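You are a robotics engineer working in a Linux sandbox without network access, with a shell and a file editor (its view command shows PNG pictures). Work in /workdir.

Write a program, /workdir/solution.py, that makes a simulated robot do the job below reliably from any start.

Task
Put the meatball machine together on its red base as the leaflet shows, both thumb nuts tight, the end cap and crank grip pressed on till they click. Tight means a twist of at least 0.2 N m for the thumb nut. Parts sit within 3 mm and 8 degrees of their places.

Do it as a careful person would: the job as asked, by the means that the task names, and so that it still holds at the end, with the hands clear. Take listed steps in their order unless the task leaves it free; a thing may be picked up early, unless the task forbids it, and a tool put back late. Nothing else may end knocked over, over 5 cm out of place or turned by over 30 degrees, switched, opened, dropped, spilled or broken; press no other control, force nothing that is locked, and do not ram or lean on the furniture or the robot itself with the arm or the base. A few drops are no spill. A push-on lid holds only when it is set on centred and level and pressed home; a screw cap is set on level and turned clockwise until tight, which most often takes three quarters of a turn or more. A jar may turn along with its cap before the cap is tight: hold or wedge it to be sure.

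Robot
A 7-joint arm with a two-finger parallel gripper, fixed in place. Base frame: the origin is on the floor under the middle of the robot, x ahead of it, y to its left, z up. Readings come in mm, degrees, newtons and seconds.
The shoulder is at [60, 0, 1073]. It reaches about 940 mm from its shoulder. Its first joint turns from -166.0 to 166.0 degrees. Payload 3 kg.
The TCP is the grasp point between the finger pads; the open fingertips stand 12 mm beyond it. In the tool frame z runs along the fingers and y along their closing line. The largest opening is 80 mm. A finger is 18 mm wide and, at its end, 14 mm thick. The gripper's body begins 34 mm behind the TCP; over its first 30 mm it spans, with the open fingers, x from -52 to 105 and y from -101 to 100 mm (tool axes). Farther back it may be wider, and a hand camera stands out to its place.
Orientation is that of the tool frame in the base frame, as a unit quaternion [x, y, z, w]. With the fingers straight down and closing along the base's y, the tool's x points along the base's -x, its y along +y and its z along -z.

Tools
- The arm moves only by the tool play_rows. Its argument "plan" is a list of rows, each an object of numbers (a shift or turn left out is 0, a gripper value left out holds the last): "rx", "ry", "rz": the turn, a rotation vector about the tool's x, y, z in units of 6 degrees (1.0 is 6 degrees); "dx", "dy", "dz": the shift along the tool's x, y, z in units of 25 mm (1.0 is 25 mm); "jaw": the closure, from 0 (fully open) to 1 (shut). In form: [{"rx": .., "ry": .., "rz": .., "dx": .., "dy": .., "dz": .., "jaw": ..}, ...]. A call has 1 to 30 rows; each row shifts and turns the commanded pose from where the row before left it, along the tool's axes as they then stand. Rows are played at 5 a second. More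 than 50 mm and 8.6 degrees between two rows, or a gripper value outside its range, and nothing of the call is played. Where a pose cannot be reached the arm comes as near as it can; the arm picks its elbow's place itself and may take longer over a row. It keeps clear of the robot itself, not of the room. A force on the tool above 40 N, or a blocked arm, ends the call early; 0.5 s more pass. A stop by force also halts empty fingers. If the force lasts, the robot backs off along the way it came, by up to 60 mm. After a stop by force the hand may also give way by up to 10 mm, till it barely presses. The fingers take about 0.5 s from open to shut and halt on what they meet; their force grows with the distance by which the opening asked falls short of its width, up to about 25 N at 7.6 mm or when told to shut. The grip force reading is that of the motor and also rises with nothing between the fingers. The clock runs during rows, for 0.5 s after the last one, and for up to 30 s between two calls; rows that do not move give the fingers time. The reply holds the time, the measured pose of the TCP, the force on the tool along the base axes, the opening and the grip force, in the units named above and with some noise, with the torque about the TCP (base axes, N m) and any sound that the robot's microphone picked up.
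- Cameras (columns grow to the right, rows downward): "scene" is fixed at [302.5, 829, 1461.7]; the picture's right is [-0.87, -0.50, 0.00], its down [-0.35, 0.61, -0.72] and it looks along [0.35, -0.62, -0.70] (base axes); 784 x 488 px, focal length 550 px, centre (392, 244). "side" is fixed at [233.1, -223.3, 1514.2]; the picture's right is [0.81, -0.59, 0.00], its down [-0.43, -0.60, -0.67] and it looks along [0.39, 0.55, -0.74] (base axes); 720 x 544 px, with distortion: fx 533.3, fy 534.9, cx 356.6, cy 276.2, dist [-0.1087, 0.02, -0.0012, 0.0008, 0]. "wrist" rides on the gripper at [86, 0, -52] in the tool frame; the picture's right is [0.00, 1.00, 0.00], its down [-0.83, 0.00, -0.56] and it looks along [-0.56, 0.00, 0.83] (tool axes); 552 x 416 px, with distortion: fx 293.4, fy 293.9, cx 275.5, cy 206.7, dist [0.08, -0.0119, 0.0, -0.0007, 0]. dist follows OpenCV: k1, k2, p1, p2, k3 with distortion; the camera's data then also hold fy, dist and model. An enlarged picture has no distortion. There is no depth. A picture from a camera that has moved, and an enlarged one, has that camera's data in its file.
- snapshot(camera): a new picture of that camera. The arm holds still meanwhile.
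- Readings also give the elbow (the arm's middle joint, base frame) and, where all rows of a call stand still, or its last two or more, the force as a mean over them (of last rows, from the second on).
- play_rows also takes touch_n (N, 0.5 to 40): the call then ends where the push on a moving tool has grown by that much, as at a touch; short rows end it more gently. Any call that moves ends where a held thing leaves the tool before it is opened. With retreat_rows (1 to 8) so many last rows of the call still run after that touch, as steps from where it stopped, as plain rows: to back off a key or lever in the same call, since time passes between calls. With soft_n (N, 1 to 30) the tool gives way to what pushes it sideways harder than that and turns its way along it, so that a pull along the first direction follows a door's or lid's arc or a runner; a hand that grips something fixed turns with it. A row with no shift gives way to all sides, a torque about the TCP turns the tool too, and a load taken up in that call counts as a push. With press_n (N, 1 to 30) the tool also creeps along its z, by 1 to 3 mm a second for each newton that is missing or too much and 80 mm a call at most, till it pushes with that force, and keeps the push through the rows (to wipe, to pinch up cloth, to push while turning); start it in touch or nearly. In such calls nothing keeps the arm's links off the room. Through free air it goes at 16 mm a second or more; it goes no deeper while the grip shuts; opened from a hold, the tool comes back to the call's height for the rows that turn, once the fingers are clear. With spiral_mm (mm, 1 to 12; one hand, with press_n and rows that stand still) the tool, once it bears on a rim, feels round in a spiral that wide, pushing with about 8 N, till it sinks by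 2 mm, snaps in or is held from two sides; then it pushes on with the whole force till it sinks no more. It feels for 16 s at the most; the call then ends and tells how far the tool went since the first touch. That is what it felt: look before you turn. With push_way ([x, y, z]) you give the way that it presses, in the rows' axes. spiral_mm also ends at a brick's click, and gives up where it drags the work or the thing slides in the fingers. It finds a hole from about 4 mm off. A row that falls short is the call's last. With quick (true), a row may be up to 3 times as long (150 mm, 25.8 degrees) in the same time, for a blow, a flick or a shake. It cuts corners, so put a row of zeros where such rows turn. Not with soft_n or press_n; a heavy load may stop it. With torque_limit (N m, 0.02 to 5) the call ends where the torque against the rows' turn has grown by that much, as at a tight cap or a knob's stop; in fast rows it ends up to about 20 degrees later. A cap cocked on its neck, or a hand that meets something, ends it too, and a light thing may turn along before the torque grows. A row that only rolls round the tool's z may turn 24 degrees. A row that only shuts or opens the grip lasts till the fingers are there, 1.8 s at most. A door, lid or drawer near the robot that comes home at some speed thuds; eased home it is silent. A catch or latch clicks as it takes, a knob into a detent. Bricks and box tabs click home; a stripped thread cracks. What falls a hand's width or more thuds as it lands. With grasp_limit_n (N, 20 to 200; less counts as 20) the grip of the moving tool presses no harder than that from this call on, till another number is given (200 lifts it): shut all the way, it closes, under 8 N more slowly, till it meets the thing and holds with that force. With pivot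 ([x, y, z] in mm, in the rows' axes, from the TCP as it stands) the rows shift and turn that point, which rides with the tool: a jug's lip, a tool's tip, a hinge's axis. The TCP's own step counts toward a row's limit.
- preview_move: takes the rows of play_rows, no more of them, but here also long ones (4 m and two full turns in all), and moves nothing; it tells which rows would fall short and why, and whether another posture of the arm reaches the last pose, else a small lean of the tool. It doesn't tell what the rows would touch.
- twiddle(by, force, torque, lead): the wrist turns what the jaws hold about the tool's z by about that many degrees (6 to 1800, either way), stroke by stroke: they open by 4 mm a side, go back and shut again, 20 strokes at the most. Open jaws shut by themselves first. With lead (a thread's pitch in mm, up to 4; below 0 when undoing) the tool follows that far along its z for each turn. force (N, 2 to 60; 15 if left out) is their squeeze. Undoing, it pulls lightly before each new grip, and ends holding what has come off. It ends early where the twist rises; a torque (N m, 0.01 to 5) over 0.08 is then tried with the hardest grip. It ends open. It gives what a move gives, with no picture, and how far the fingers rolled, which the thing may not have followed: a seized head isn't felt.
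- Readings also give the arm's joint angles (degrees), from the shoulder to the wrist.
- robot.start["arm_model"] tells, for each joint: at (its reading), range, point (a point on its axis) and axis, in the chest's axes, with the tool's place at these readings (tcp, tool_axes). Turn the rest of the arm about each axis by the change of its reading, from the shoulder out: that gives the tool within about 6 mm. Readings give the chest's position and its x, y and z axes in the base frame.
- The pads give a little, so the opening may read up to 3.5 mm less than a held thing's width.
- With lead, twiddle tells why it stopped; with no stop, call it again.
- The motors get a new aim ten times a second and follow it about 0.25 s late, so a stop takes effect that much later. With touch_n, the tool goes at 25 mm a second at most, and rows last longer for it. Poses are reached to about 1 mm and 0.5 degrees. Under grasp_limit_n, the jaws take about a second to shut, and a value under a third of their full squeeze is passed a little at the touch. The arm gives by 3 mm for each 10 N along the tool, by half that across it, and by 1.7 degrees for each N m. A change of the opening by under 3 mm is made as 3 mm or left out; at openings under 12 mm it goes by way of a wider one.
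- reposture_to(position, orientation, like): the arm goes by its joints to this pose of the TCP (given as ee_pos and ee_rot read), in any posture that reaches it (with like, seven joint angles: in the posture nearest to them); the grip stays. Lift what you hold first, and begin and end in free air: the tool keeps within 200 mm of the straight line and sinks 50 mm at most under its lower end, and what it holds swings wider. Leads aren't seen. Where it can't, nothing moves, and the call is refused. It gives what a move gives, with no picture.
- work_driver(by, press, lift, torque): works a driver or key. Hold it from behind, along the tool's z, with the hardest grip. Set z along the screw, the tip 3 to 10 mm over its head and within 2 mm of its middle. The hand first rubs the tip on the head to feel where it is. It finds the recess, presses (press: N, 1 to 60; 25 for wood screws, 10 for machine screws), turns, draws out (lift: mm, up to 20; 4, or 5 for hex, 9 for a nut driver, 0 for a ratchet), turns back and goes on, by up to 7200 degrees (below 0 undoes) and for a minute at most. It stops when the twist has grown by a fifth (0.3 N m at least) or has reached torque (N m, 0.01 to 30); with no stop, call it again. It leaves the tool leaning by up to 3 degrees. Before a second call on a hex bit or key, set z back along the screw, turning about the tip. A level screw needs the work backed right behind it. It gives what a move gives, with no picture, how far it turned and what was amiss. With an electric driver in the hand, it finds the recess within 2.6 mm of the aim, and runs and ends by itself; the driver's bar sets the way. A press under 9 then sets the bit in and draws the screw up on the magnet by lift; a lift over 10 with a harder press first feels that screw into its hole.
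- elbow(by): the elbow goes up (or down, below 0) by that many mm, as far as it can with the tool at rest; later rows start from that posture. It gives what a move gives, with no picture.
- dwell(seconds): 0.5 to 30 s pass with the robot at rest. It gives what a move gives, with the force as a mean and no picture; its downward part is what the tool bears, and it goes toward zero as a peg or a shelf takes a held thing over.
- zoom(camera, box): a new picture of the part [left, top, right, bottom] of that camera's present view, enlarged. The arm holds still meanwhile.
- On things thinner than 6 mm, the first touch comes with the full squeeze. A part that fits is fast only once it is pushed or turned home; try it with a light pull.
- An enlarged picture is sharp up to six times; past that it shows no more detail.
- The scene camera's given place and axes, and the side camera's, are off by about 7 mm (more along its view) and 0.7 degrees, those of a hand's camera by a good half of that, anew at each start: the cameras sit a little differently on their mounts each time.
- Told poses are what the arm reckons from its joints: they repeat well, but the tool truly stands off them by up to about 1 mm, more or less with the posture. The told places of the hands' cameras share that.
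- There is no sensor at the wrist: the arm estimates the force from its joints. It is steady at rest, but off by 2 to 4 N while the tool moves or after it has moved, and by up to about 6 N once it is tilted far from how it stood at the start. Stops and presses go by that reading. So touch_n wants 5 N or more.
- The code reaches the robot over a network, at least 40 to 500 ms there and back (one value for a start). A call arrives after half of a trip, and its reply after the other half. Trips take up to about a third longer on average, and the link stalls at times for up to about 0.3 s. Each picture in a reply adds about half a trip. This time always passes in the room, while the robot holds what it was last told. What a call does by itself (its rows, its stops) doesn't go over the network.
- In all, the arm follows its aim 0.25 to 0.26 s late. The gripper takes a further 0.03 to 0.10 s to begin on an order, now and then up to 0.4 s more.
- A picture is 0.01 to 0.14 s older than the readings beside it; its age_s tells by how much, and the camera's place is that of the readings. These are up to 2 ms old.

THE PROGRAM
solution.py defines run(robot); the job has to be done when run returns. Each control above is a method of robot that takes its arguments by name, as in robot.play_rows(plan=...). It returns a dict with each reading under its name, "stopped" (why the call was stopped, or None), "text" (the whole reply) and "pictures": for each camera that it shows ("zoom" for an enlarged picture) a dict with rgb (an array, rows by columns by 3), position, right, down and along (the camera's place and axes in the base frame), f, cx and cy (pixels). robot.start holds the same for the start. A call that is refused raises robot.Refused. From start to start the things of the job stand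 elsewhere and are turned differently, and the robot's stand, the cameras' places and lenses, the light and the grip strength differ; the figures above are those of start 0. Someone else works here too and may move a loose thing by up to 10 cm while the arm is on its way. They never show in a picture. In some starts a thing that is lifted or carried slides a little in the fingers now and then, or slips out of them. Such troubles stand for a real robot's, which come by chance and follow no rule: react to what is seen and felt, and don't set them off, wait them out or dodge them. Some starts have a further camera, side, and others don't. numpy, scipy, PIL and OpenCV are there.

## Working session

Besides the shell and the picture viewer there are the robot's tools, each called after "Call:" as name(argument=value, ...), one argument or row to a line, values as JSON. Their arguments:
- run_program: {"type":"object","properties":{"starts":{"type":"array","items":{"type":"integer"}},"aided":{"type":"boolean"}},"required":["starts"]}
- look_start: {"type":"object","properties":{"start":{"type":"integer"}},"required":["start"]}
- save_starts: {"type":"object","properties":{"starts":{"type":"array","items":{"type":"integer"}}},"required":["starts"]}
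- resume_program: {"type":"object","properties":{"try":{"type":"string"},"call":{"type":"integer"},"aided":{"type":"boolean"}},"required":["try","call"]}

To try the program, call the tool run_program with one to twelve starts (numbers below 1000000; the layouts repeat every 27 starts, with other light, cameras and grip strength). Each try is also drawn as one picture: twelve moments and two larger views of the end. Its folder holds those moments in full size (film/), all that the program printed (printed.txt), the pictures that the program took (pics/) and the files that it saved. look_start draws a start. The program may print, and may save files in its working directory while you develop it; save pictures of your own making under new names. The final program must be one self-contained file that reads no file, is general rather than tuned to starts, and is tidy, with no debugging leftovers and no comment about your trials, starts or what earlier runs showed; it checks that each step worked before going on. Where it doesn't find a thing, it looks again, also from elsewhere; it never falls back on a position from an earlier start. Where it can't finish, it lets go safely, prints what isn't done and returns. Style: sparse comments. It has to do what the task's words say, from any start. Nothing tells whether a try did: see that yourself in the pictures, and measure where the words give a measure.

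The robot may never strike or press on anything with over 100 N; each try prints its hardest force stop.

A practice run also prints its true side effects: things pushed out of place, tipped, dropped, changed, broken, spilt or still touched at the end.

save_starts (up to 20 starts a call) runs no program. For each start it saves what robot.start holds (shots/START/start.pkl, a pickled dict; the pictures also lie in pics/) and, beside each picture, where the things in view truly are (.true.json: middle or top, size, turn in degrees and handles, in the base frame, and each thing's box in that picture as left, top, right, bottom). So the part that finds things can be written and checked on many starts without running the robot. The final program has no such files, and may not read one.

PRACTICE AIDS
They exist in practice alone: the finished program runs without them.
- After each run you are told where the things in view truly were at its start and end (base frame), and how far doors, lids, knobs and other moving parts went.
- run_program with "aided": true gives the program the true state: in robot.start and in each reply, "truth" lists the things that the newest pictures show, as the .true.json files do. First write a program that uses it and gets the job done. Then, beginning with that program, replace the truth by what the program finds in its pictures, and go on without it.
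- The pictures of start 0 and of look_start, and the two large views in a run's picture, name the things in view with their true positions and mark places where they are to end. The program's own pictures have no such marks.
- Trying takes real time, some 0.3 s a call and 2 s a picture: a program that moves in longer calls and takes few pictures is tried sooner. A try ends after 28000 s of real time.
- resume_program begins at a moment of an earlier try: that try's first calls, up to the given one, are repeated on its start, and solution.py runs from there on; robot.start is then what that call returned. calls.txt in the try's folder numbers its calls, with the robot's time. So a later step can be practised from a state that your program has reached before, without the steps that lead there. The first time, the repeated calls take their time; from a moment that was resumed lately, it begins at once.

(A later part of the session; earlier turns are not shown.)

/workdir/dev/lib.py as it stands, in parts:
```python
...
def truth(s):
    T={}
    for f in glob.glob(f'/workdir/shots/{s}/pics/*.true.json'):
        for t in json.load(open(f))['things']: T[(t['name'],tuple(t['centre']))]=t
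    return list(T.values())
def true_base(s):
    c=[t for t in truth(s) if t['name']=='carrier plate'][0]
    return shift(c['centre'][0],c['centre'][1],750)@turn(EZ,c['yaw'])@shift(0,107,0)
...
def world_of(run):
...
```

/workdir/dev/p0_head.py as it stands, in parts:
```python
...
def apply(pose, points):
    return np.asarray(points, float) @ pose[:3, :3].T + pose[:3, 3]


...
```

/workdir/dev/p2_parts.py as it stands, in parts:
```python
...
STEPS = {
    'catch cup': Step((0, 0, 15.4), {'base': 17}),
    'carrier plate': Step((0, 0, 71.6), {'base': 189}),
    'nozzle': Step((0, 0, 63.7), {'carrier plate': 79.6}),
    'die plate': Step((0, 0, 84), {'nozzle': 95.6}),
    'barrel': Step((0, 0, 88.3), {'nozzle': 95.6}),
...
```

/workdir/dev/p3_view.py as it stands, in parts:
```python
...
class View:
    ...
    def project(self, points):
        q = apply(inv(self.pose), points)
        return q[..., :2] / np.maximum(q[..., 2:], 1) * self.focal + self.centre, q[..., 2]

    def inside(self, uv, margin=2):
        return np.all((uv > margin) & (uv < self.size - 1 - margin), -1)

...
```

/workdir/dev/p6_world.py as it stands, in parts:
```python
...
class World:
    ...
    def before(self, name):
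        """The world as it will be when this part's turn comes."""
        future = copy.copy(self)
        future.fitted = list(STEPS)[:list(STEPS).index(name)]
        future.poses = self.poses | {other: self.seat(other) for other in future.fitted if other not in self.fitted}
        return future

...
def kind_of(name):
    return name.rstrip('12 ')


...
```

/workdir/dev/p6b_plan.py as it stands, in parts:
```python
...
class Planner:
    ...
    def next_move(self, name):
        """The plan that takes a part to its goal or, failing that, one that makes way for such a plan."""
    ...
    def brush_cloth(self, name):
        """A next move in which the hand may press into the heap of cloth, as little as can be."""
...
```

View /tmp/m.png

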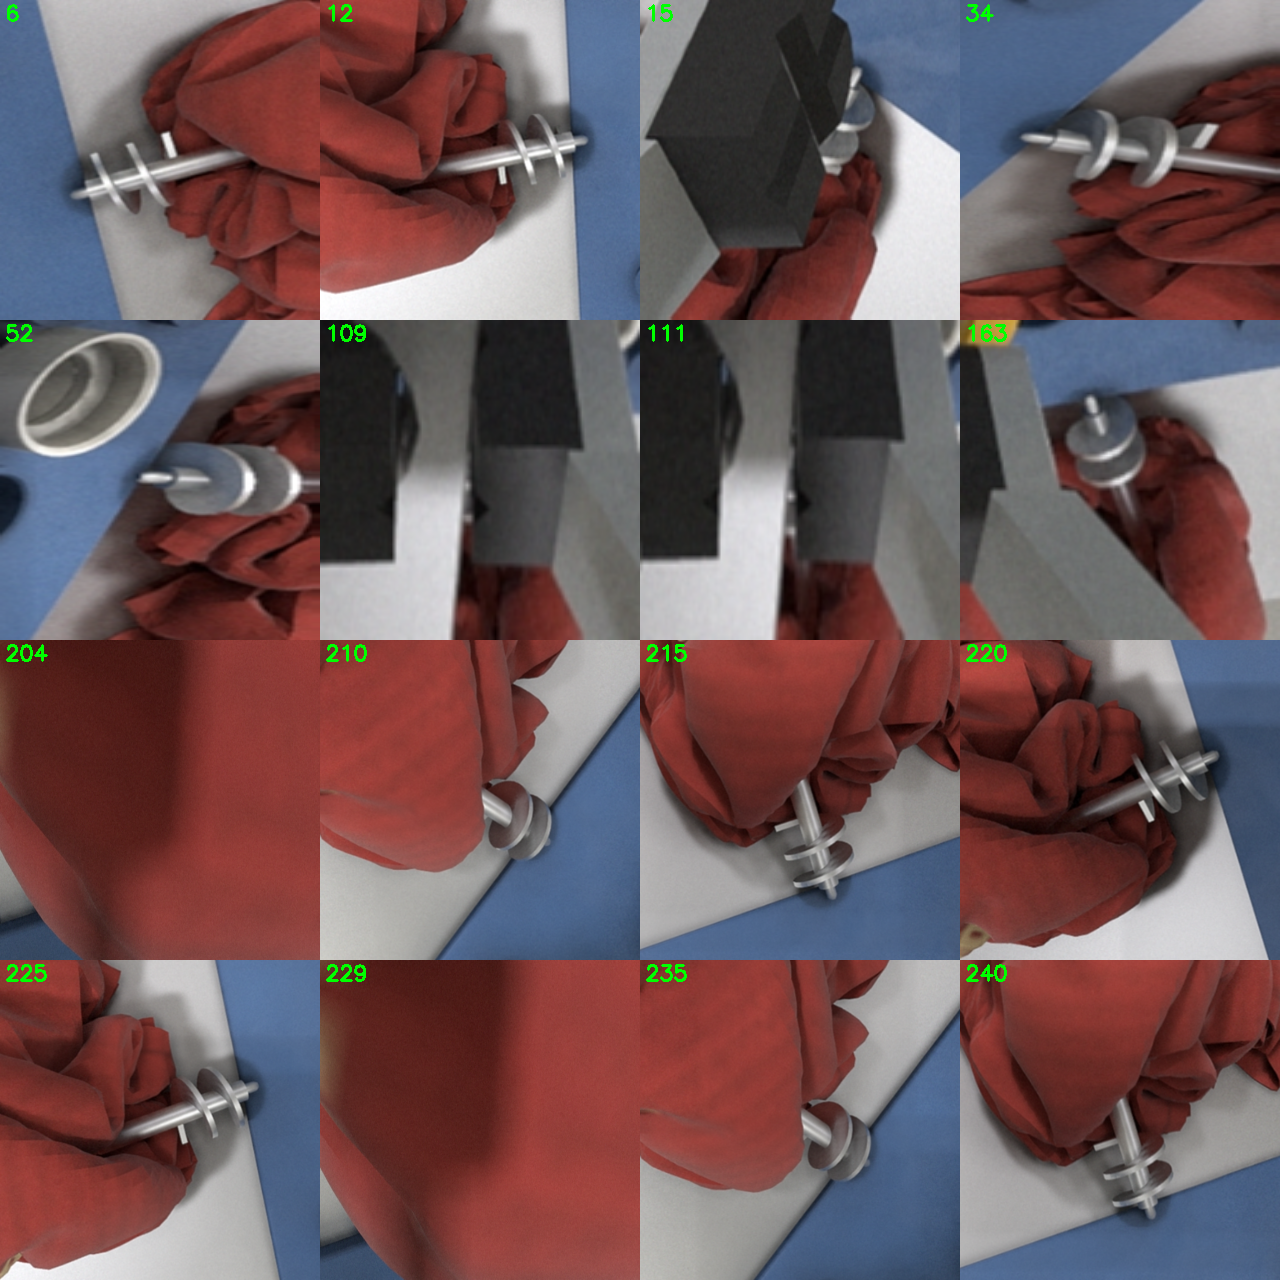

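```bash
cd /workdir/dev; cat p7_arm.py; sed -n 195,240p ../runs/030_start19/calls.txt | tr '\n' ';'
```

```text
# ---------------------------------------------------------------- moving and looking

EMPTY = 0.4


class Trouble(Exception):
    """A step didn't go as planned."""


class Refusal(Trouble):
    """The robot wouldn't take an order."""


def pose_of(reading):
    return frame(Rotation.from_quat(reading['ee_rot']).as_matrix(), reading['ee_pos'])


class Arm:
    def __init__(self, robot):
        self.robot, self.reading = robot, robot.start
        self.kinematics = Kinematics(robot.start)
        self.aim = self.pose
        self.mount = Mount()
        self.wide = robot.start['pictures']['wrist']
        self.camera = inv(self.pose) @ View(self.wide, self.mount).told
        self.world = None
        self.held = None  # a part's name, and its pose in the tool's frame
        self.exit = self.pose[:3, 3], EZ  # the last point in free air, and the direction that leads back to it
        self.heard = ''

    @property
    def pose(self):
        return pose_of(self.reading)

    @property
    def q(self):
        return np.array(self.reading['joint angles'], float)

    @property
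    def width(self):
        return self.reading['width']

    @property
    def carried(self):
        return self.pose @ self.held[1]

    @property
    def clicked(self):
        return any(sound in self.heard for sound in ('snap', 'click'))

    def call(self, control, **arguments):
        try:
            reply = getattr(self.robot, control)(**arguments)
        except self.robot.Refused as refusal:
            raise Refusal(f'{control} was refused: {refusal}') from refusal
        self.reading = {**self.reading, **reply}
        self.heard += str(reply.get('heard') or '')
        if reply['stopped'] or 'press_n' in arguments:
            self.aim = self.pose
        if self.held and self.width < EMPTY:
            name, pose = self.held[0], self.carried
            self.held = None
            self.world.lose(name, pose[:3, 3])
            raise Trouble(f'the {kind_of(name)} slipped out of the fingers')
        return reply

    def play(self, rows, **options):
        """Plays rows and returns why they were stopped, if they were."""
        for i in range(0, len(rows), 30):
            stopped = self.call('play_rows', plan=rows[i:i + 30], **options)['stopped']
            if stopped:
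                return stopped
        return None

    def line(self, *goals, step=40, degrees=8, **options):
        rows = []
        for goal in goals:
            n = max(1, math.ceil(max(np.array(gap(self.aim, goal)) / (step, degrees))))
            poses = [blend(self.aim, goal, i / n) for i in range(n + 1)]
            for a, b in zip(poses, poses[1:]):
                move = inv(a) @ b
                values = (*move[:3, 3] / 25, *np.degrees(rotvec(move)) / 6)
                rows.append(dict(zip(('dx', 'dy', 'dz', 'rx', 'ry', 'rz'), map(float, values))))
            self.aim = goal
        return self.play(rows, **options)

    def roll(self, degrees, step=24, **options):
        """Turns the tool about its own axis, clockwise as seen from behind."""
        count = max(1, math.ceil(abs(degrees) / step))
        self.aim = self.aim @ turn(EZ, degrees)
        return self.play([{'rz': float(degrees) / count / 6}] * count, **options)

    def creep(self, goal, speed=25, touch=8, clear=False):
        """A straight move that ends at a touch. Returns whether it did; with clear, a touch is a Trouble."""
        distance, twist = gap(self.aim, goal)
        stopped = (distance > 0.3 or twist > 0.2) and self.line(goal, step=speed / 5, degrees=speed / 10, touch_n=touch)
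        if stopped and clear:
            raise Trouble(f'the move was stopped: {stopped}')
        return bool(stopped)

    def back_out(self, touch=15):
        point, way = self.exit
        self.creep(shift(way * max(0, way @ (point - self.pose[:3, 3]))) @ self.pose, touch=touch, clear=True)

    def jaws(self, opening):
        self.play([{'jaw': float(np.clip(1 - opening / 80, 0, 1))}])

    def settle(self, goal):
        """In free air: takes up what is left between the measured pose and the goal, beyond the joints' play."""
        for _ in range(2):
            distance, twist = gap(self.pose, goal)
            if distance < 1.2 and twist < 0.8:
                break
            self.aim = blend(self.pose, goal, min(0.5, 0.6 / distance))
            self.line(goal)

    def repose(self, q, splits=3):
        """Moves the joints straight to a posture, in halves where the tool would swing wide or dip."""
        goal, half, reply = self.kinematics.forward(q), (self.q + q) / 2, None
        path = np.array([self.kinematics.forward(p)[:3, 3] for p in np.linspace(self.q, q, 9)])
        swings = np.linalg.norm(path - np.linspace(path[0], path[-1], 9), axis=1).max() > 150
        if not splits or not swings and path[:, 2].min() > path[[0, -1], 2].min() - 35:
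            with contextlib.suppress(Refusal if splits else ()):
                reply = self.call('reposture_to', position=goal[:3, 3].tolist(), like=q.tolist(),
                                  orientation=Rotation.from_matrix(goal[:3, :3]).as_quat().tolist())
        if reply is None:
            self.repose(half, splits - 1)
            self.repose(q, splits - 1)
        elif reply['stopped'] or gap(self.pose, goal)[0] > 5:
            self.aim = self.pose
            raise Trouble(f"the arm didn't get there: {reply['stopped']}")
        self.aim = goal

    def room(self, cloud, q, cap):
        tool = self.kinematics.forward(q)
        cap = self.world.hand_room(cloud, tool, self.width, cap)
        cap = min(cap, 2 * self.world.arm_room(cloud, self.kinematics, q))
        if self.held:
            cap = self.world.part_room(cloud, shape_of(self.held[0]), tool @ self.held[1], cap)
        return cap

    def sweep_is_free(self, cloud, a, b, margin):
        """Checks a move by the joints; only its ends may be nearer to things than the margin."""
        span = max(float(np.abs(b - a) @ (13, 13, 8, 9, 5, 5, 2.5)), 1)
        ends = min(margin, self.room(cloud, a, margin) - 2), min(margin, self.room(cloud, b, margin) - 2)
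        done = 0
        while done < span:
            room = self.room(cloud, a + (b - a) * done / span, 60)
            if room < min(margin, ends[0] + 0.1 * done, ends[1] + 0.1 * (span - done)):
                return False
            done += max(8, room)
        return True

    def raised(self, q, lift, aside=0):
        tool = self.kinematics.forward(q)
        inward = unit((self.kinematics.shoulder - tool[:3, 3]) * (1, 1, 0))
        for lean in (0, 0.3, 0.7):
            up = self.kinematics.solve(shift(lift * (EZ + lean * inward + aside)) @ tool, q)
            if up is not None and np.abs(up - q).max() < 60:
                return up
        return None

    def escapes(self, cloud, q, margin):
        """Postures above q that are freely reached from it, by their height."""
        tool, found = self.kinematics.forward(q), {0: q}
        away = unit((tool[:3, 3] - self.world.base[:3, 3]) * (1, 1, 0))
        for lift in (60, 130, 220, 320):
            ups = (self.raised(q, lift, aside) for aside in (0, -tool[:3, 2] * (1, 1, 0), 0.4 * away))
            found[lift] = next((up for up in ups if up is not None and self.sweep_is_free(cloud, q, up, margin)), None)
        return {lift: up for lift, up in found.items() if up is not None}

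    def route(self, q):
        """Postures by which the arm gets to q over whatever is in the way, as far from it as can be."""
        cloud = self.world.cloud()
        if self.sweep_is_free(cloud, self.q, q, 55):
            return [q]
        for margins in ((55, 35, 20), (20, 12), (6,)):
            starts, ends = (self.escapes(cloud, end, margins[-1]) for end in (self.q, q))
            lifts = sorted(itertools.product(starts, ends), key=lambda pair: sum(pair) + 50 * np.count_nonzero(pair))
            for margin, (up, down) in itertools.product(margins, lifts):
                if self.sweep_is_free(cloud, starts[up], ends[down], margin):
                    return [starts[up]] * bool(up) + [ends[down]] * bool(down) + [q]
        raise Trouble('no free way for the arm')

    def travel(self, q, way_back=EZ):
        self.exit = np.zeros(3), EZ
        try:
            for via in self.route(q):
                self.repose(via)
        except Refusal:
            self.kinematics.refused.append(q)
            raise
        self.exit = self.aim[:3, 3], way_back

    def effort(self, q):
        return np.abs((q - self.q) * (1.3, 1.3, 1.3, 1, 1, 1, 1)).max() / 90 + self.kinematics.strain(q)

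    def vantage(self, target, directions, distances):
        """The easiest posture from which the hand camera sees the target from one of these directions."""
        cloud, options = self.world.cloud(), []
        for distance in distances:
            for way, roll in itertools.product(directions, range(0, 360, 40)):
                camera = shift(target + unit(way) * distance) @ swing(EZ, -unit(way)) @ turn(EZ, roll) @ turn(EX, -8)
                tool = camera @ inv(self.camera)
                if angle(tool[:3, 2], -EZ) < 50:
                    options.append((gap(tool, self.pose)[1] / 90 + gap(tool, self.pose)[0] / 600, tool))
            found = []
            for _, tool in sorted(options, key=lambda o: o[0]):
                if self.world.hand_room(cloud, tool, 80, 30) >= 30:
                    found += [q for q in self.kinematics.postures(tool)[:1] if self.room(cloud, q, 30) >= 25]
                if len(found) >= 5:
                    break
            if found:
                return min(found, key=self.effort)
            options = []
        return None

    def window(self, points):
        """The part of the hand camera's present picture that holds these points."""
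        p = self.wide
        q = apply(inv(self.pose @ self.camera @ self.mount.fix), points)
        xy = np.clip(q[:, :2] / np.maximum(q[:, 2:], 5), -1.2, 1.2)
        r2 = np.sum(xy ** 2, 1, keepdims=True)
        k = p.get('dist', (0, 0))
        uv = xy * (1 + k[0] * r2 + k[1] * r2 ** 2) * p['f'] + (p['cx'], p['cy'])
        size = np.array(p['rgb'].shape[1::-1])
        return np.clip(uv.min(0), 0, size), np.clip(uv.max(0), 0, size), size

    def zoom(self, middle, half, size):
        middle = np.clip(middle, half, size - half)
        box = np.r_[middle - half, middle + half]
        return self.call('zoom', camera='wrist', box=[int(round(v)) for v in box])['pictures']['zoom']

    def picture(self, points, tiles=1):
        """An enlarged picture of these points, pieced together from up to tiles x tiles pictures."""
        lo, hi, size = self.window(points)
        half = size * np.clip(np.max((hi - lo) / size) / tiles * (1.06 if tiles > 1 else 1), 1 / 6, 1) / 2
        counts = np.clip(np.ceil((hi - lo) / (1.9 * half)), 1, tiles).astype(int)
        middles = [np.linspace(a + h, b - h, n) if n > 1 else [(a + b) / 2] for a, b, h, n in zip(lo, hi, half, counts)]
        shots = [self.zoom(np.array(m), half, size) for m in itertools.product(*middles)]
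        view = View(shots[0] if len(shots) == 1 else stitch(shots), self.mount)
        view.blockers = [(fingers(round(self.width)), self.pose)]
        return view


def stitch(shots):
    """Joins pictures that were taken from one pose."""
    focal = float(np.median([s['f'] for s in shots]))
    spans = np.array([[(np.array(corner) - (s['cx'], s['cy'])) / s['f'] for corner in ((0, 0), s['rgb'].shape[1::-1])]
                      for s in shots])
    centre = -spans[:, 0].min(0) * focal
    size = tuple(int(v) for v in spans[:, 1].max(0) * focal + centre)
    total, weight = 0, 1e-6
    for s in shots:
        k = focal / s['f']
        warp = np.array([[k, 0, centre[0] - k * s['cx']], [0, k, centre[1] - k * s['cy']]])
        fade = cv2.distanceTransform(np.pad(np.ones(np.array(s['rgb'].shape[:2]) - 4, np.uint8), 2), cv2.DIST_C, 3)
        fade = cv2.warpAffine(np.minimum(fade, 12), warp, size)[..., None]
        rgb = cv2.warpAffine(s['rgb'][..., :3], warp, size, flags=cv2.INTER_CUBIC, borderMode=cv2.BORDER_REPLICATE)
        total, weight = total + fade * rgb, weight + fade
    bare = (weight[..., 0] < 0.01).astype(np.uint8)
    rgb = cv2.inpaint((total / weight + 0.5).astype(np.uint8), bare, 1, cv2.INPAINT_NS)
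    return {**shots[0], 'rgb': rgb, 'f': focal, 'fy': focal, 'cx': centre[0], 'cy': centre[1]}


195 316.0 s zoom;196 336.0 s play_rows;197 338.9 s reposture_to;198 339.0 s zoom;199 339.9 s play_rows;200 341.8 s reposture_to;201 341.9 s zoom;202 342.0 s zoom;203 342.2 s zoom;204 342.4 s zoom;205 345.4 s reposture_to;206 345.5 s zoom;207 345.7 s zoom;208 345.9 s zoom;209 346.0 s zoom;210 348.5 s reposture_to;211 348.6 s zoom;212 348.8 s zoom;213 349.0 s zoom;214 349.1 s zoom;215 351.5 s reposture_to;216 351.6 s zoom;217 351.8 s zoom;218 351.9 s zoom;219 352.1 s zoom;220 370.4 s play_rows;221 373.4 s reposture_to;222 373.5 s zoom;223 374.4 s play_rows;224 376.2 s reposture_to;225 376.3 s zoom;226 376.5 s zoom;227 376.6 s zoom;228 376.8 s zoom;229 379.8 s reposture_to;230 379.9 s zoom;231 380.0 s zoom;232 380.2 s zoom;233 380.3 s zoom;234 382.9 s reposture_to;235 383.0 s zoom;236 383.1 s zoom;237 383.3 s zoom;238 383.5 s zoom;239 385.8 s reposture_to;240 385.9 s zoom;
```

```bash
cd /workdir/dev; cat p3_view.py; cat > /tmp/a2.py <<'E'
exec(open('/workdir/dev/lib.py').read())
w,K,V=world_of('030_start19')
w=w.before('feed spindle')
P=Planner(w,K)
t=time.time()
p=P.next_move('feed spindle'); print('direct',p and p.cost,time.time()-t)
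p=p or P.brush_cloth('feed spindle'); print(time.time()-t)
print(p.cost,p.grip,p.pick,p.lift,p.final)
print(w.poses['feed spindle'])
print(V[204].tool)
E
python3 /tmp/a2.py
```

```text
# ---------------------------------------------------------------- fitting shapes to pictures

class Mount:
    """How a camera really sits, relative to its told pose."""

    def __init__(self):
        self.fix = np.eye(4)


class View:
    def __init__(self, picture, mount):
        self.mount = mount
        axes = np.array([picture['right'], picture['down'], picture['along']], float).T
        self.told = frame(Rotation.from_matrix(axes).as_matrix(), picture['position'])
        self.focal = np.array([picture['f'], picture.get('fy', picture['f'])], float)
        self.centre = np.array([picture['cx'], picture['cy']], float)
        self.rgb = np.ascontiguousarray(picture['rgb'][..., :3])
        if 'dist' in picture:
            matrix = np.array([[self.focal[0], 0, self.centre[0]], [0, self.focal[1], self.centre[1]], [0, 0, 1]])
            self.rgb = cv2.undistort(self.rgb, matrix, np.array(picture['dist'], float))
        self.size = np.array(self.rgb.shape[1::-1])
        self.blockers = []
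        image = np.log(cv2.GaussianBlur(self.rgb.astype(np.float32), (0, 0), 0.8) + 25)
        self.slopes = [cv2.Sobel(image, -1, 1 - k, k, ksize=3) / 8 for k in (0, 1)]
        self.grain = max(0.002, float(np.percentile(np.linalg.norm(self.slopes[0], axis=2), 40)))

    @property
    def pose(self):
        return self.told @ self.mount.fix

    def project(self, points):
        q = apply(inv(self.pose), points)
        return q[..., :2] / np.maximum(q[..., 2:], 1) * self.focal + self.centre, q[..., 2]

    def inside(self, uv, margin=2):
        return np.all((uv > margin) & (uv < self.size - 1 - margin), -1)

    def masked(self):
        """Which pixels the fingers cover."""
        mask = np.zeros(self.rgb.shape[:2], np.uint8)
        for shape, pose in self.blockers:
            for solid in shape.solids:
                uv = self.project(apply(pose, lattice(*zip(solid.lo, solid.hi))))[0]
                cv2.fillConvexPoly(mask, cv2.convexHull(np.round(uv).astype(np.int32)), 1)
        return cv2.dilate(mask, np.ones((9, 9), np.uint8))

    def outline(self, shape, pose, step, blockers=()):
        """The visible edge points of a shape: in space, in the picture, and their normals there."""
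        eye = self.pose[:3, 3]
        own_eye = apply(inv(pose), eye)
        points, tangents = shape.edges(own_eye, step)
        uv, depth = self.project(apply(pose, points))
        keep = np.flatnonzero(self.inside(uv) & (depth > 10))
        keep = keep[~shape.hides(points[keep], own_eye)]
        points, tangents, uv = apply(pose, points[keep]), tangents[keep] @ pose[:3, :3].T, uv[keep]
        keep = np.linalg.norm(np.cross(tangents, unit(points - eye)), axis=1) > 0.3
        for other, where in (*blockers, *self.blockers):
            keep[keep] = ~other.hides(apply(inv(where), points[keep]), apply(inv(where), eye))
        points, uv = points[keep], uv[keep]
        along = unit(self.project(points + 0.1 * tangents[keep])[0] - uv)
        return points, uv, along[:, ::-1] * (1, -1)

    def contrast(self, uv, normals, offsets):
        """How sharply the picture changes across each edge, at some offsets along its normal."""
        at = (uv[:, None] + normals[:, None] * offsets[:, None]).astype(np.float32)
        gx, gy = (cv2.remap(s, at, None, cv2.INTER_LINEAR) for s in self.slopes)
        nx, ny = normals[:, 0, None, None], normals[:, 1, None, None]
        across = np.linalg.norm(gx * nx + gy * ny, axis=2)
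        return np.maximum(across - np.linalg.norm(gx * ny - gy * nx, axis=2), 0)

    def match(self, uv, normals, reach):
        """For each edge point the offsets in pixels to the clearest edges near it, and their clearness."""
        stride = max(1.0, reach / 30)
        offsets = np.arange(-math.ceil(reach / stride) - 1, math.ceil(reach / stride) + 2) * stride
        g = self.contrast(uv, normals, offsets)
        left, mid, right = g[:, :-2], g[:, 1:-1], g[:, 2:]
        clear = self.clearness(mid) * (mid >= left) * (mid > right)
        pick = np.arange(len(uv))[:, None], np.argsort(-clear, 1)[:, :4]
        nudge = 0.5 * (left[pick] - right[pick]) / np.minimum(left[pick] - 2 * mid[pick] + right[pick], -1e-9)
        return offsets[1:-1][pick[1]] + stride * np.clip(nudge, -0.5, 0.5), clear[pick]

    def clearness(self, contrast):
        return np.clip((contrast - 1.5 * self.grain) / (contrast + 3 * self.grain + 0.01), 0, 1)

    def evidence(self, items, reach, blockers=()):
        """Rows of: an edge point, the way in which it is measured, its length, four misses and their clearness."""
        rows = [np.zeros((0, 15))]
        for k, (shape, pose) in enumerate(items):
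            step = float(np.clip(round(shape.reach / 14), 1, 3))
            points, uv, normals = self.outline(shape, pose, step, (*items[:k], *items[k + 1:], *blockers))
            if len(points):
                q = apply(inv(self.pose), points)
                scale = self.focal[0] / q[:, 2:]
                offsets, clear = self.match(uv, normals, max(2.0, reach * np.median(scale)))
                ways = np.c_[normals, -np.sum(normals * q[:, :2], 1) / q[:, 2]] @ self.pose[:3, :3].T
                rows.append(np.c_[points, ways, np.full(len(q), step), offsets / scale, clear])
        return np.concatenate(rows)


direct 4.901206373797606 5.646697998046875
5.646730184555054
4.901206373797606 Grip(cost=np.float64(2.358552631578948), pose=array([[-0.5 ,  0.  , -0.87,  4.06],
       [ 0.  ,  1.  ,  0.  ,  0.  ],
       [ 0.87,  0.  , -0.5 , 68.46],
       [ 0.  ,  0.  ,  0.  ,  1.  ]]), width=12) Stand(cost=np.float64(0.7626572392693577), tool=array([[  0.17,   0.83,   0.53, 560.51],
       [  0.98,  -0.1 ,  -0.16, 621.51],
       [ -0.08,   0.55,  -0.83, 778.83],
       [  0.  ,   0.  ,   0.  ,   1.  ]]), opening=26, posture=array([  66.92,   56.33,  -10.37,   69.36,  -31.6 ,   52.05, -180.86])) [ 0.  0. 50.] True
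[[  0.55  -0.83  -0.12 570.9 ]
 [  0.35   0.1    0.93 559.15]
 [ -0.76  -0.55   0.34 752.24]
 [  0.     0.     0.     1.  ]]
[[  0.05   0.94   0.33 534.05]
 [  0.99   0.    -0.15 634.91]
 [ -0.14   0.34  -0.93 858.6 ]
 [  0.     0.     0.     1.  ]]
```

```bash
cd /workdir/dev; cat > /tmp/a3.py <<'E'
exec(open('/workdir/dev/lib.py').read())
w,K,V=world_of('030_start19')
c=w.cloth; print(len(c),c.min(0),c.max(0))
from PIL import Image
ims=[]
for n in (6,12,34,204,215,220):
    v=V[n]; im=v.rgb.copy(); uv,d=v.project(c)
    for u in uv[v.inside(uv)&(d>5)]: cv2.circle(im,tuple(u.astype(int).tolist()),2,(0,255,0),-1)
    im=cv2.resize(im,(520,400)); cv2.putText(im,str(n),(5,20),0,.7,(0,255,255),2); ims.append(im)
Image.fromarray(np.vstack([np.hstack(ims[i:i+3]) for i in range(0,len(ims),3)])).save('/tmp/m.png')
E
python3 /tmp/a3.py; cat ../runs/030_start19/pics/198_zoom.json
```

```text
480 [485.76 625.34 745.25] [725.77 729.55 815.42]cat: ../runs/030_start19/pics/198_zoom.json: No such file or directory
```

View /tmp/m.png

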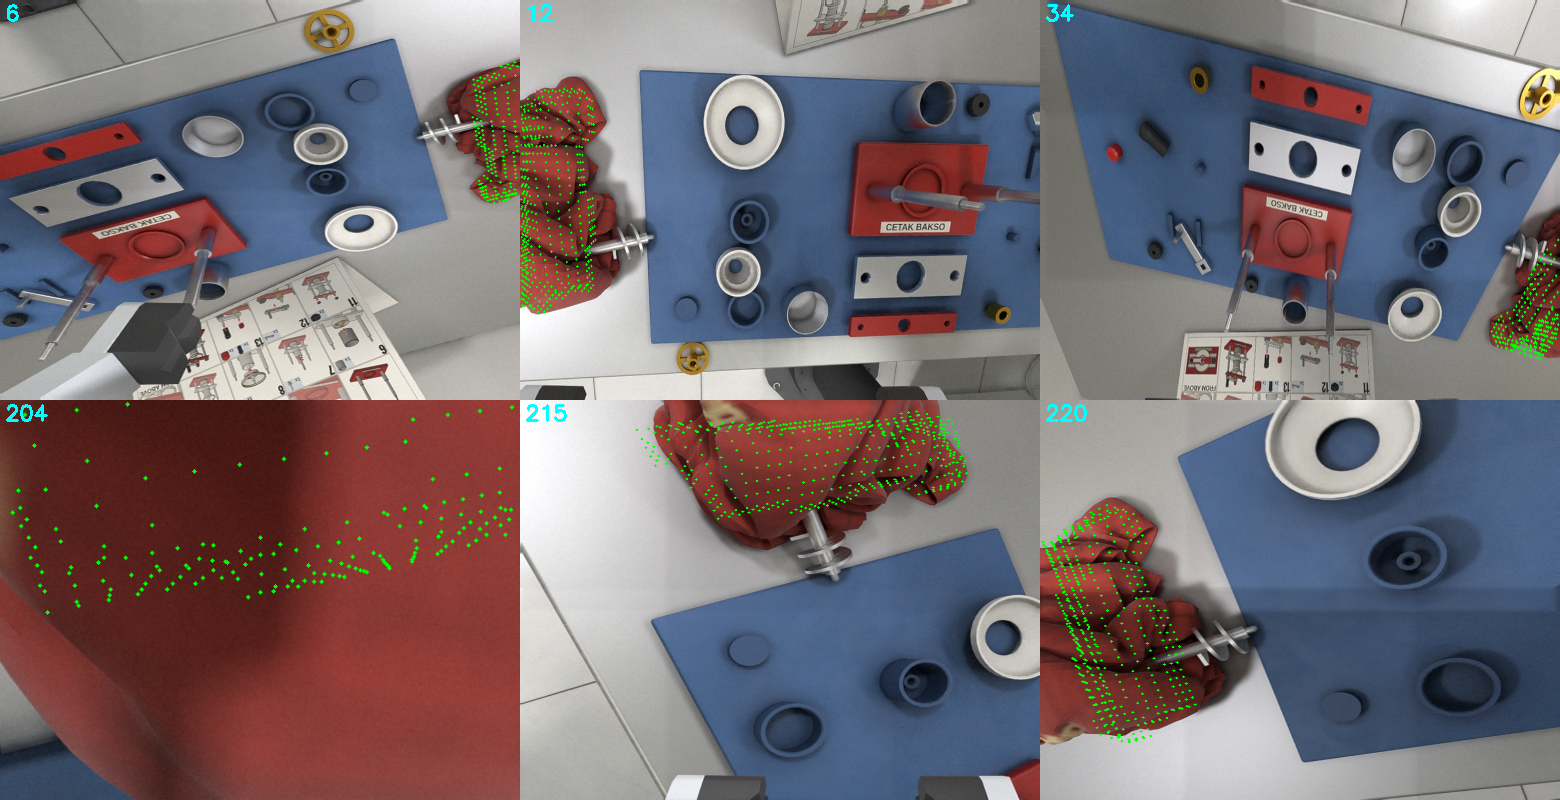

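```bash
cd /workdir/dev; ls ../shots; ls ../runs; cat > /tmp/a4.py <<'E'
exec(open('/workdir/dev/lib.py').read())
names=set(kind_of(n) for n in STEPS)|{'machine base','blue work board'}
for s in sorted(int(x) for x in os.listdir('/workdir/shots')):
    T=truth(s); b=true_base(s)
    for t in T:
        if t['name'] not in names: print(s,t['name'],apply(inv(b),np.array(t['centre'],float)).round(0),t['centre'],t.get('size'), b[:2,3].round(0))
E
python3 /tmp/a4.py; cat d_log.py
```

```text
0
1
10
11
12
13
14
15
16
17
19
2
3
4
46
5
6
7
73
8
9
001_start0
003_start9
004_start0
004_start9
005_start0
005_start5
006_start0
006_start9
007_start1
007_start10
007_start11
007_start12
007_start13
007_start2
007_start3
007_start4
007_start5
007_start6
007_start7
007_start8
008_start0
008_start1
008_start4
008_start8
009_start5
009_start9
010_start5
011_start5
012_start5
013_start5
014_start5
015_start5
016_start5
017_start5
018_start5
019_start27
019_start36
020_start29
020_start30
021_start31
021_start33
021_start34
021_start35
022_start37
022_start38
022_start39
022_start40
023_start54
023_start59
023_start63
023_start65
024_start1
025_start28
025_start56
026_start55
027_start14
027_start15
027_start16
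027_start17
029_start14
029_start15
030_start18
030_start19
6 red t-shirt [-491.  -33.   34.] [29.0, 809.0, 784.0] None [400. 485.]

# ======== development wrapper
import pickle, time, os, traceback, glob
np.set_printoptions(precision=1, suppress=True, linewidth=200)
class Dev: n = 0; calls = 0; job = None; t0 = time.time(); truth = {}; pend = []; logf = None; quiet = False
def log(*a):
    Dev.logf = Dev.logf or open('log.txt', 'w')
    print('[%d %.0fs/%.0f]' % (Dev.calls, Dev.job.arm.reading['t'], time.time() - Dev.t0), *a, file=Dev.logf, flush=True)
def rel(T):
    T = inv(Dev.job.world.base) @ T
    return '(%.1f %.1f %.1f | %.1f %.1f yaw %.0f)' % (*T[:3, 3], *np.degrees(np.arcsin(np.clip(T[:2, 2], -1, 1))), heading(T))
def vs_truth(name, T):
    ts = [t for t in Dev.truth.get(kind_of(name), [])]
    if not ts: return ''
    m = apply(T, shape_of(name).middle); t = min(ts, key=lambda t: np.linalg.norm(m - t['centre']))
    return 'err %s tilt %s' % (Dev.job.world.base[:3, :3].T @ (m - t['centre']), t['tilt'])
def flush():
    job = Dev.job
    for v, meta in Dev.pend:
        w = job.world
        items = [(shape_of(n), T) for n, T in w.poses.items()] + [(BASE, w.base)]
        held = [(shape_of(job.arm.held[0]), meta['tool'] @ job.arm.held[1])] if job.arm.held else []
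        bl, v.blockers = v.blockers, v.blockers[:1]
        S = 2; im = cv2.resize(v.rgb, None, fx=S, fy=S, interpolation=cv2.INTER_CUBIC)
        for k, (sh, T) in enumerate(items + held):
            if v.inside(v.project(apply(T, sh.skin()[::30]))[0]).any():
                for u in v.outline(sh, T, 1.5, [x for j, x in enumerate(items + held) if j != k])[1]:
                    cv2.circle(im, tuple(np.round((u * S + .5) * 4).astype(int).tolist()), 4, (0, 255, 0) if k < len(items) else (255, 0, 255), -1, cv2.LINE_AA, 2)
        v.blockers = bl
        cv2.imwrite('v%03d.jpg' % meta['n'], cv2.resize(im, None, fx=1 / S, fy=1 / S, interpolation=cv2.INTER_AREA)[..., ::-1], [1, 88])
        meta.update(poses=dict(w.poses), fitted=list(w.fitted), base=w.base, board=w.board, held=job.arm.held, fix=job.arm.mount.fix)
        pickle.dump(meta, open('v%03d.pkl' % meta['n'], 'wb'))
    Dev.pend = []
_call, _picture = Arm.call, Arm.picture
def call(self, control, **a):
    if control != 'zoom' and Dev.job.world is not None: flush()
    try: r = _call(self, control, **a)
    except Refusal as e: log('    REFUSED', e); raise
    except Trouble: Dev.calls += 1; log('   ', control, 'DROP', self.reading['stopped'], rel(self.pose)); raise
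    Dev.calls += 1
    if r.get('truth'):
        for k in {t['name'] for t in r['truth']}: Dev.truth[k] = [t for t in r['truth'] if t['name'] == k]
    extra = {k: v for k, v in r.items() if k not in Dev.keys and not k.startswith(('joints allow', 'mean force', 'stops so far', 'stopped in row')) and 'times;' not in k}
    if control == 'reposture_to': extra['dq'] = np.abs(self.q - a['like']).max().round(1); extra['q'] = self.q.round()
    if control != 'zoom':
        opts = {k: v for k, v in a.items() if k not in ('plan', 'position', 'orientation', 'like')}
        log('   ', control, len(a.get('plan', ())), opts, rel(self.pose) if Dev.job.world else '', 'F', np.array(r.get('ft_force', ())), 'Tz', r.get('ft_torque', (0,) * 3)[2], 'w', r.get('width'), (r['stopped'] or '').replace('the force on the tool changed by as much as was asked', 'TOUCH').split('; the commanded')[0], extra or '')
    if 0: log('      TEXT', ' / '.join(l for l in r['text'].split('\n') if not l.startswith(('ee_', 'joint', 'elbow', 'chest', 'ft_force', 't:'))))
    return r
def picture(self, points, tiles=1):
    v = _picture(self, points, tiles); Dev.n += 1
    Dev.pend.append((v, dict(n=Dev.n, tag='', png=cv2.imencode('.png', v.rgb)[1], told=v.told, focal=v.focal, centre=v.centre, tool=self.pose, width=self.width, q=self.q, truth=dict(Dev.truth))))
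    log('    picture v%03d' % Dev.n, 'f %.0f' % v.focal[0])
    return v
Arm.call, Arm.picture = call, picture
def wrap_(cls, name, before=None, after=None):
    f = getattr(cls, name)
    def g(self, *a, **k):
        if before: before(self, *a, **k)
        try: r = f(self, *a, **k)
        except Trouble as t:
            log('  TROUBLE in', name, t); raise
        except Exception:
            if name in ('advance', 'recover'): log('CRASH', traceback.format_exc())
            raise
        if after: after(self, r, *a, **k)
        return r
    setattr(cls, name, g)
def save_state(job, name):
    w = job.world
    pickle.dump(dict(t=job.arm.reading['t'], base=w.base, board=w.board, poses=w.poses, fitted=w.fitted, clutter=w.leaflet, cloth=w.cloth, fix=job.arm.mount.fix, doubts=w.doubts, mishaps=w.mishaps,
                     aim=job.arm.aim, shut_in=job.shut_in, start=Dev.start), open('state%04d.pkl' % Dev.calls, 'wb'))
    log('ADVANCE', name, 'grip force', job.arm.reading['grasp_force'])
wrap_(Job, 'advance', save_state)
wrap_(Job, 'drag_machine', lambda j, d: log('  DRAG', d.way), lambda j, r, d: log('  DRAGGED', (inv(j.world.board) @ j.world.base)[:3, 3]))
wrap_(Job, 'recover', lambda j: log('RECOVER'))
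wrap_(Job, 'take', lambda j, p: log('  TAKE', p.name, 'final' if p.final else 'aside', 'cost %.1f w %.1f open %d tau %.0f' % (p.cost, p.grip.width, p.pick.opening, angle(p.grip.pose[:3, 2], -EZ)), rel(j.world.poses[p.name]), 'q', p.pick.posture.round()),
      lambda j, r, p: r or log('  NOT TAKEN'))
wrap_(Job, 'grasp', after=lambda j, r, *a: log('  grasped w %.1f force %.1f' % (j.arm.width, j.arm.reading['grasp_force'])))
def where(n):
    T = Dev.job.world.poses.get(n)
    return 'LOST' if T is None else rel(T) + ' ' + vs_truth(n, T)
def qs():
    q, Dev.q = Dev.q, []
    return ' '.join('%.0f' % (100 * v) for v in q[-12:])
wrap_(Scout, 'resting', lambda *a: qs(), lambda s, r, name, *a: log('  resting', qs(), where(name)))
_quality, _support = quality, support
def quality(*a):
    Dev.q.append(_quality(*a)); return Dev.q[-1]
def support(*a):
    Dev.s.append(_support(*a)); return Dev.s[-1]
Dev.q, Dev.s = [], []
def pre_hold(j, *a): Dev.hold = j.arm.held[1]; Dev.q = []
def post_hold(j, r, *a):
    d = j.arm.held[1] @ inv(Dev.hold); m = shape_of(j.arm.held[0]).middle
    log('  hold q', qs(), 'moved', apply(j.arm.held[1], m) - apply(Dev.hold, m), 'rot', np.degrees(rotvec(d)), rel(j.arm.carried), vs_truth(j.arm.held[0], j.arm.carried))
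wrap_(Job, 'check_hold', pre_hold, post_hold)
def pre_sight(s, v): Dev.s = []; Dev.b = s.world.base
wrap_(Scout, 'sight_machine', pre_sight, lambda s, r, v: log('  sight', r, ' '.join('%.2f/%.0f' % x for x in Dev.s[:4]), 'moved', (inv(Dev.b) @ s.world.base)[:3, 3], 'total', (inv(s.world.board) @ s.world.base)[:3, 3], '%.1f' % heading(inv(s.world.board) @ s.world.base)))
wrap_(Scout, 'sight_crank', after=lambda s, r, v: 'crank' in s.world.fitted and log('  crank', r, where('crank'), [(t['yaw'], t['tilt']) for t in Dev.truth.get('crank', [])]))
wrap_(Job, 'gates', after=lambda j, r, *a: log('  gates', *[rel(g) for g in r]))
wrap_(Job, 'lower', after=lambda j, r, *a: log('  LOWER short %.1f' % (j.arm.carried[2, 3] - r[2, 3]), rel(j.arm.carried)))
wrap_(Job, 'ease_in', after=lambda j, r, *a: log('  EASED', rel(j.arm.carried)))
wrap_(Job, 'bring', after=lambda j, r, *a: log('  brought, open %d' % r[1], rel(j.arm.pose), 'q', j.arm.q.round()))
wrap_(Job, 'square_up', after=lambda j, r: log('  SQUARED', rel(j.world.poses['feed spindle'])))
wrap_(Scout, 'inspect', lambda *a: qs(), lambda s, r, n: log('  INSPECT', n, 'up %.1f' % r, 'q', qs(), where(n), [(t['centre'], t['yaw']) for t in Dev.truth.get(kind_of(n), [])]))
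wrap_(Scout, 'look_near', lambda s, p: log('LOOK NEAR', apply(inv(s.world.base), p), 'missing', s.world.missing()) or setattr(Dev, 'miss', s.world.missing()),
      lambda s, r, p: log('  looked', [(n, where(n)) for n in Dev.miss], 'missing', s.world.missing()))
wrap_(Scout, 'set_up', after=lambda s, r, st: log('SET UP', s.world.base[:3, 3], heading(s.world.base), 'missing', s.world.missing()))
def resumed(scout, pictures):
    job, S = Dev.job, Dev.S
    job.arm.aim = S['aim']; job.arm.mount.fix = S['fix']
    w = job.arm.world = World(S.get('board', S['base'])); w.base, w.poses, w.fitted, w.leaflet = S['base'], S['poses'], S['fitted'], S['clutter']; w.cloth = S.get('cloth', w.cloth)
    w.doubts, w.mishaps = S.get('doubts', []), S.get('mishaps', [])
    def ortho(T): return frame(Rotation.from_matrix(T[:3, :3]).as_matrix(), T[:3, 3])
    w.base = ortho(w.base); w.poses = {n: ortho(T) for n, T in w.poses.items()}
    Planner.shut_in = lambda p: S['shut_in']
def run(robot):
    Dev.keys = set(robot.start) | {'stopped', 'text', 'pictures', 'truth'}
    Dev.start = dict(robot.start)
    try:
        if robot.start['t'] > 0:
            files = sorted(glob.glob('/workdir/runs/*/state*.pkl'), key=os.path.getmtime, reverse=True)
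            f, S = next((f, S) for f in files for S in [pickle.load(open(f, 'rb'))] if abs(S['t'] - robot.start['t']) < 1.5 and np.linalg.norm(S['aim'][:3, 3] - robot.start['ee_pos']) < 3)
            now, robot.start, Dev.start, Dev.S = robot.start, S['start'], S['start'], S
            Dev.keys |= set(S['start'])
            job = Dev.job = Job(robot); job.arm.reading = {**S['start'], **now}
            Dev.calls = int(f[-8:-4]); log('RESUMED', f); Scout.set_up = resumed
        else:
            job = Dev.job = Job(robot)
        job.run()
    except Exception:
        log(traceback.format_exc()); print(traceback.format_exc()[-600:])
    flush(); print('fitted', len(Dev.job.world.fitted), 'robot %.0f s, real %.0f s' % (Dev.job.arm.reading['t'], time.time() - Dev.t0))
```

```bash
cd /workdir; python3 - <<'E'
from PIL import Image, ImageDraw
import glob
S=[0,1,2,3,4,5,6,7,8,9,10,11,12,13,14,15,16,17,18,19,46,73]
W,H=392,244
m=Image.new('RGB',(W*4,H*6))
for i,s in enumerate(S):
    f=f'shots/{s}/pics/000_scene.png' if s!=18 else 'runs/030_start18/pics/000_scene.png'
    im=Image.open(f).convert('RGB').resize((W,H)); ImageDraw.Draw(im).text((4,4),str(s),fill=(255,255,0))
    m.paste(im,(i%4*W,i//4*H))
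m.save('/tmp/m.png')
E
```

```text
(no output)
```

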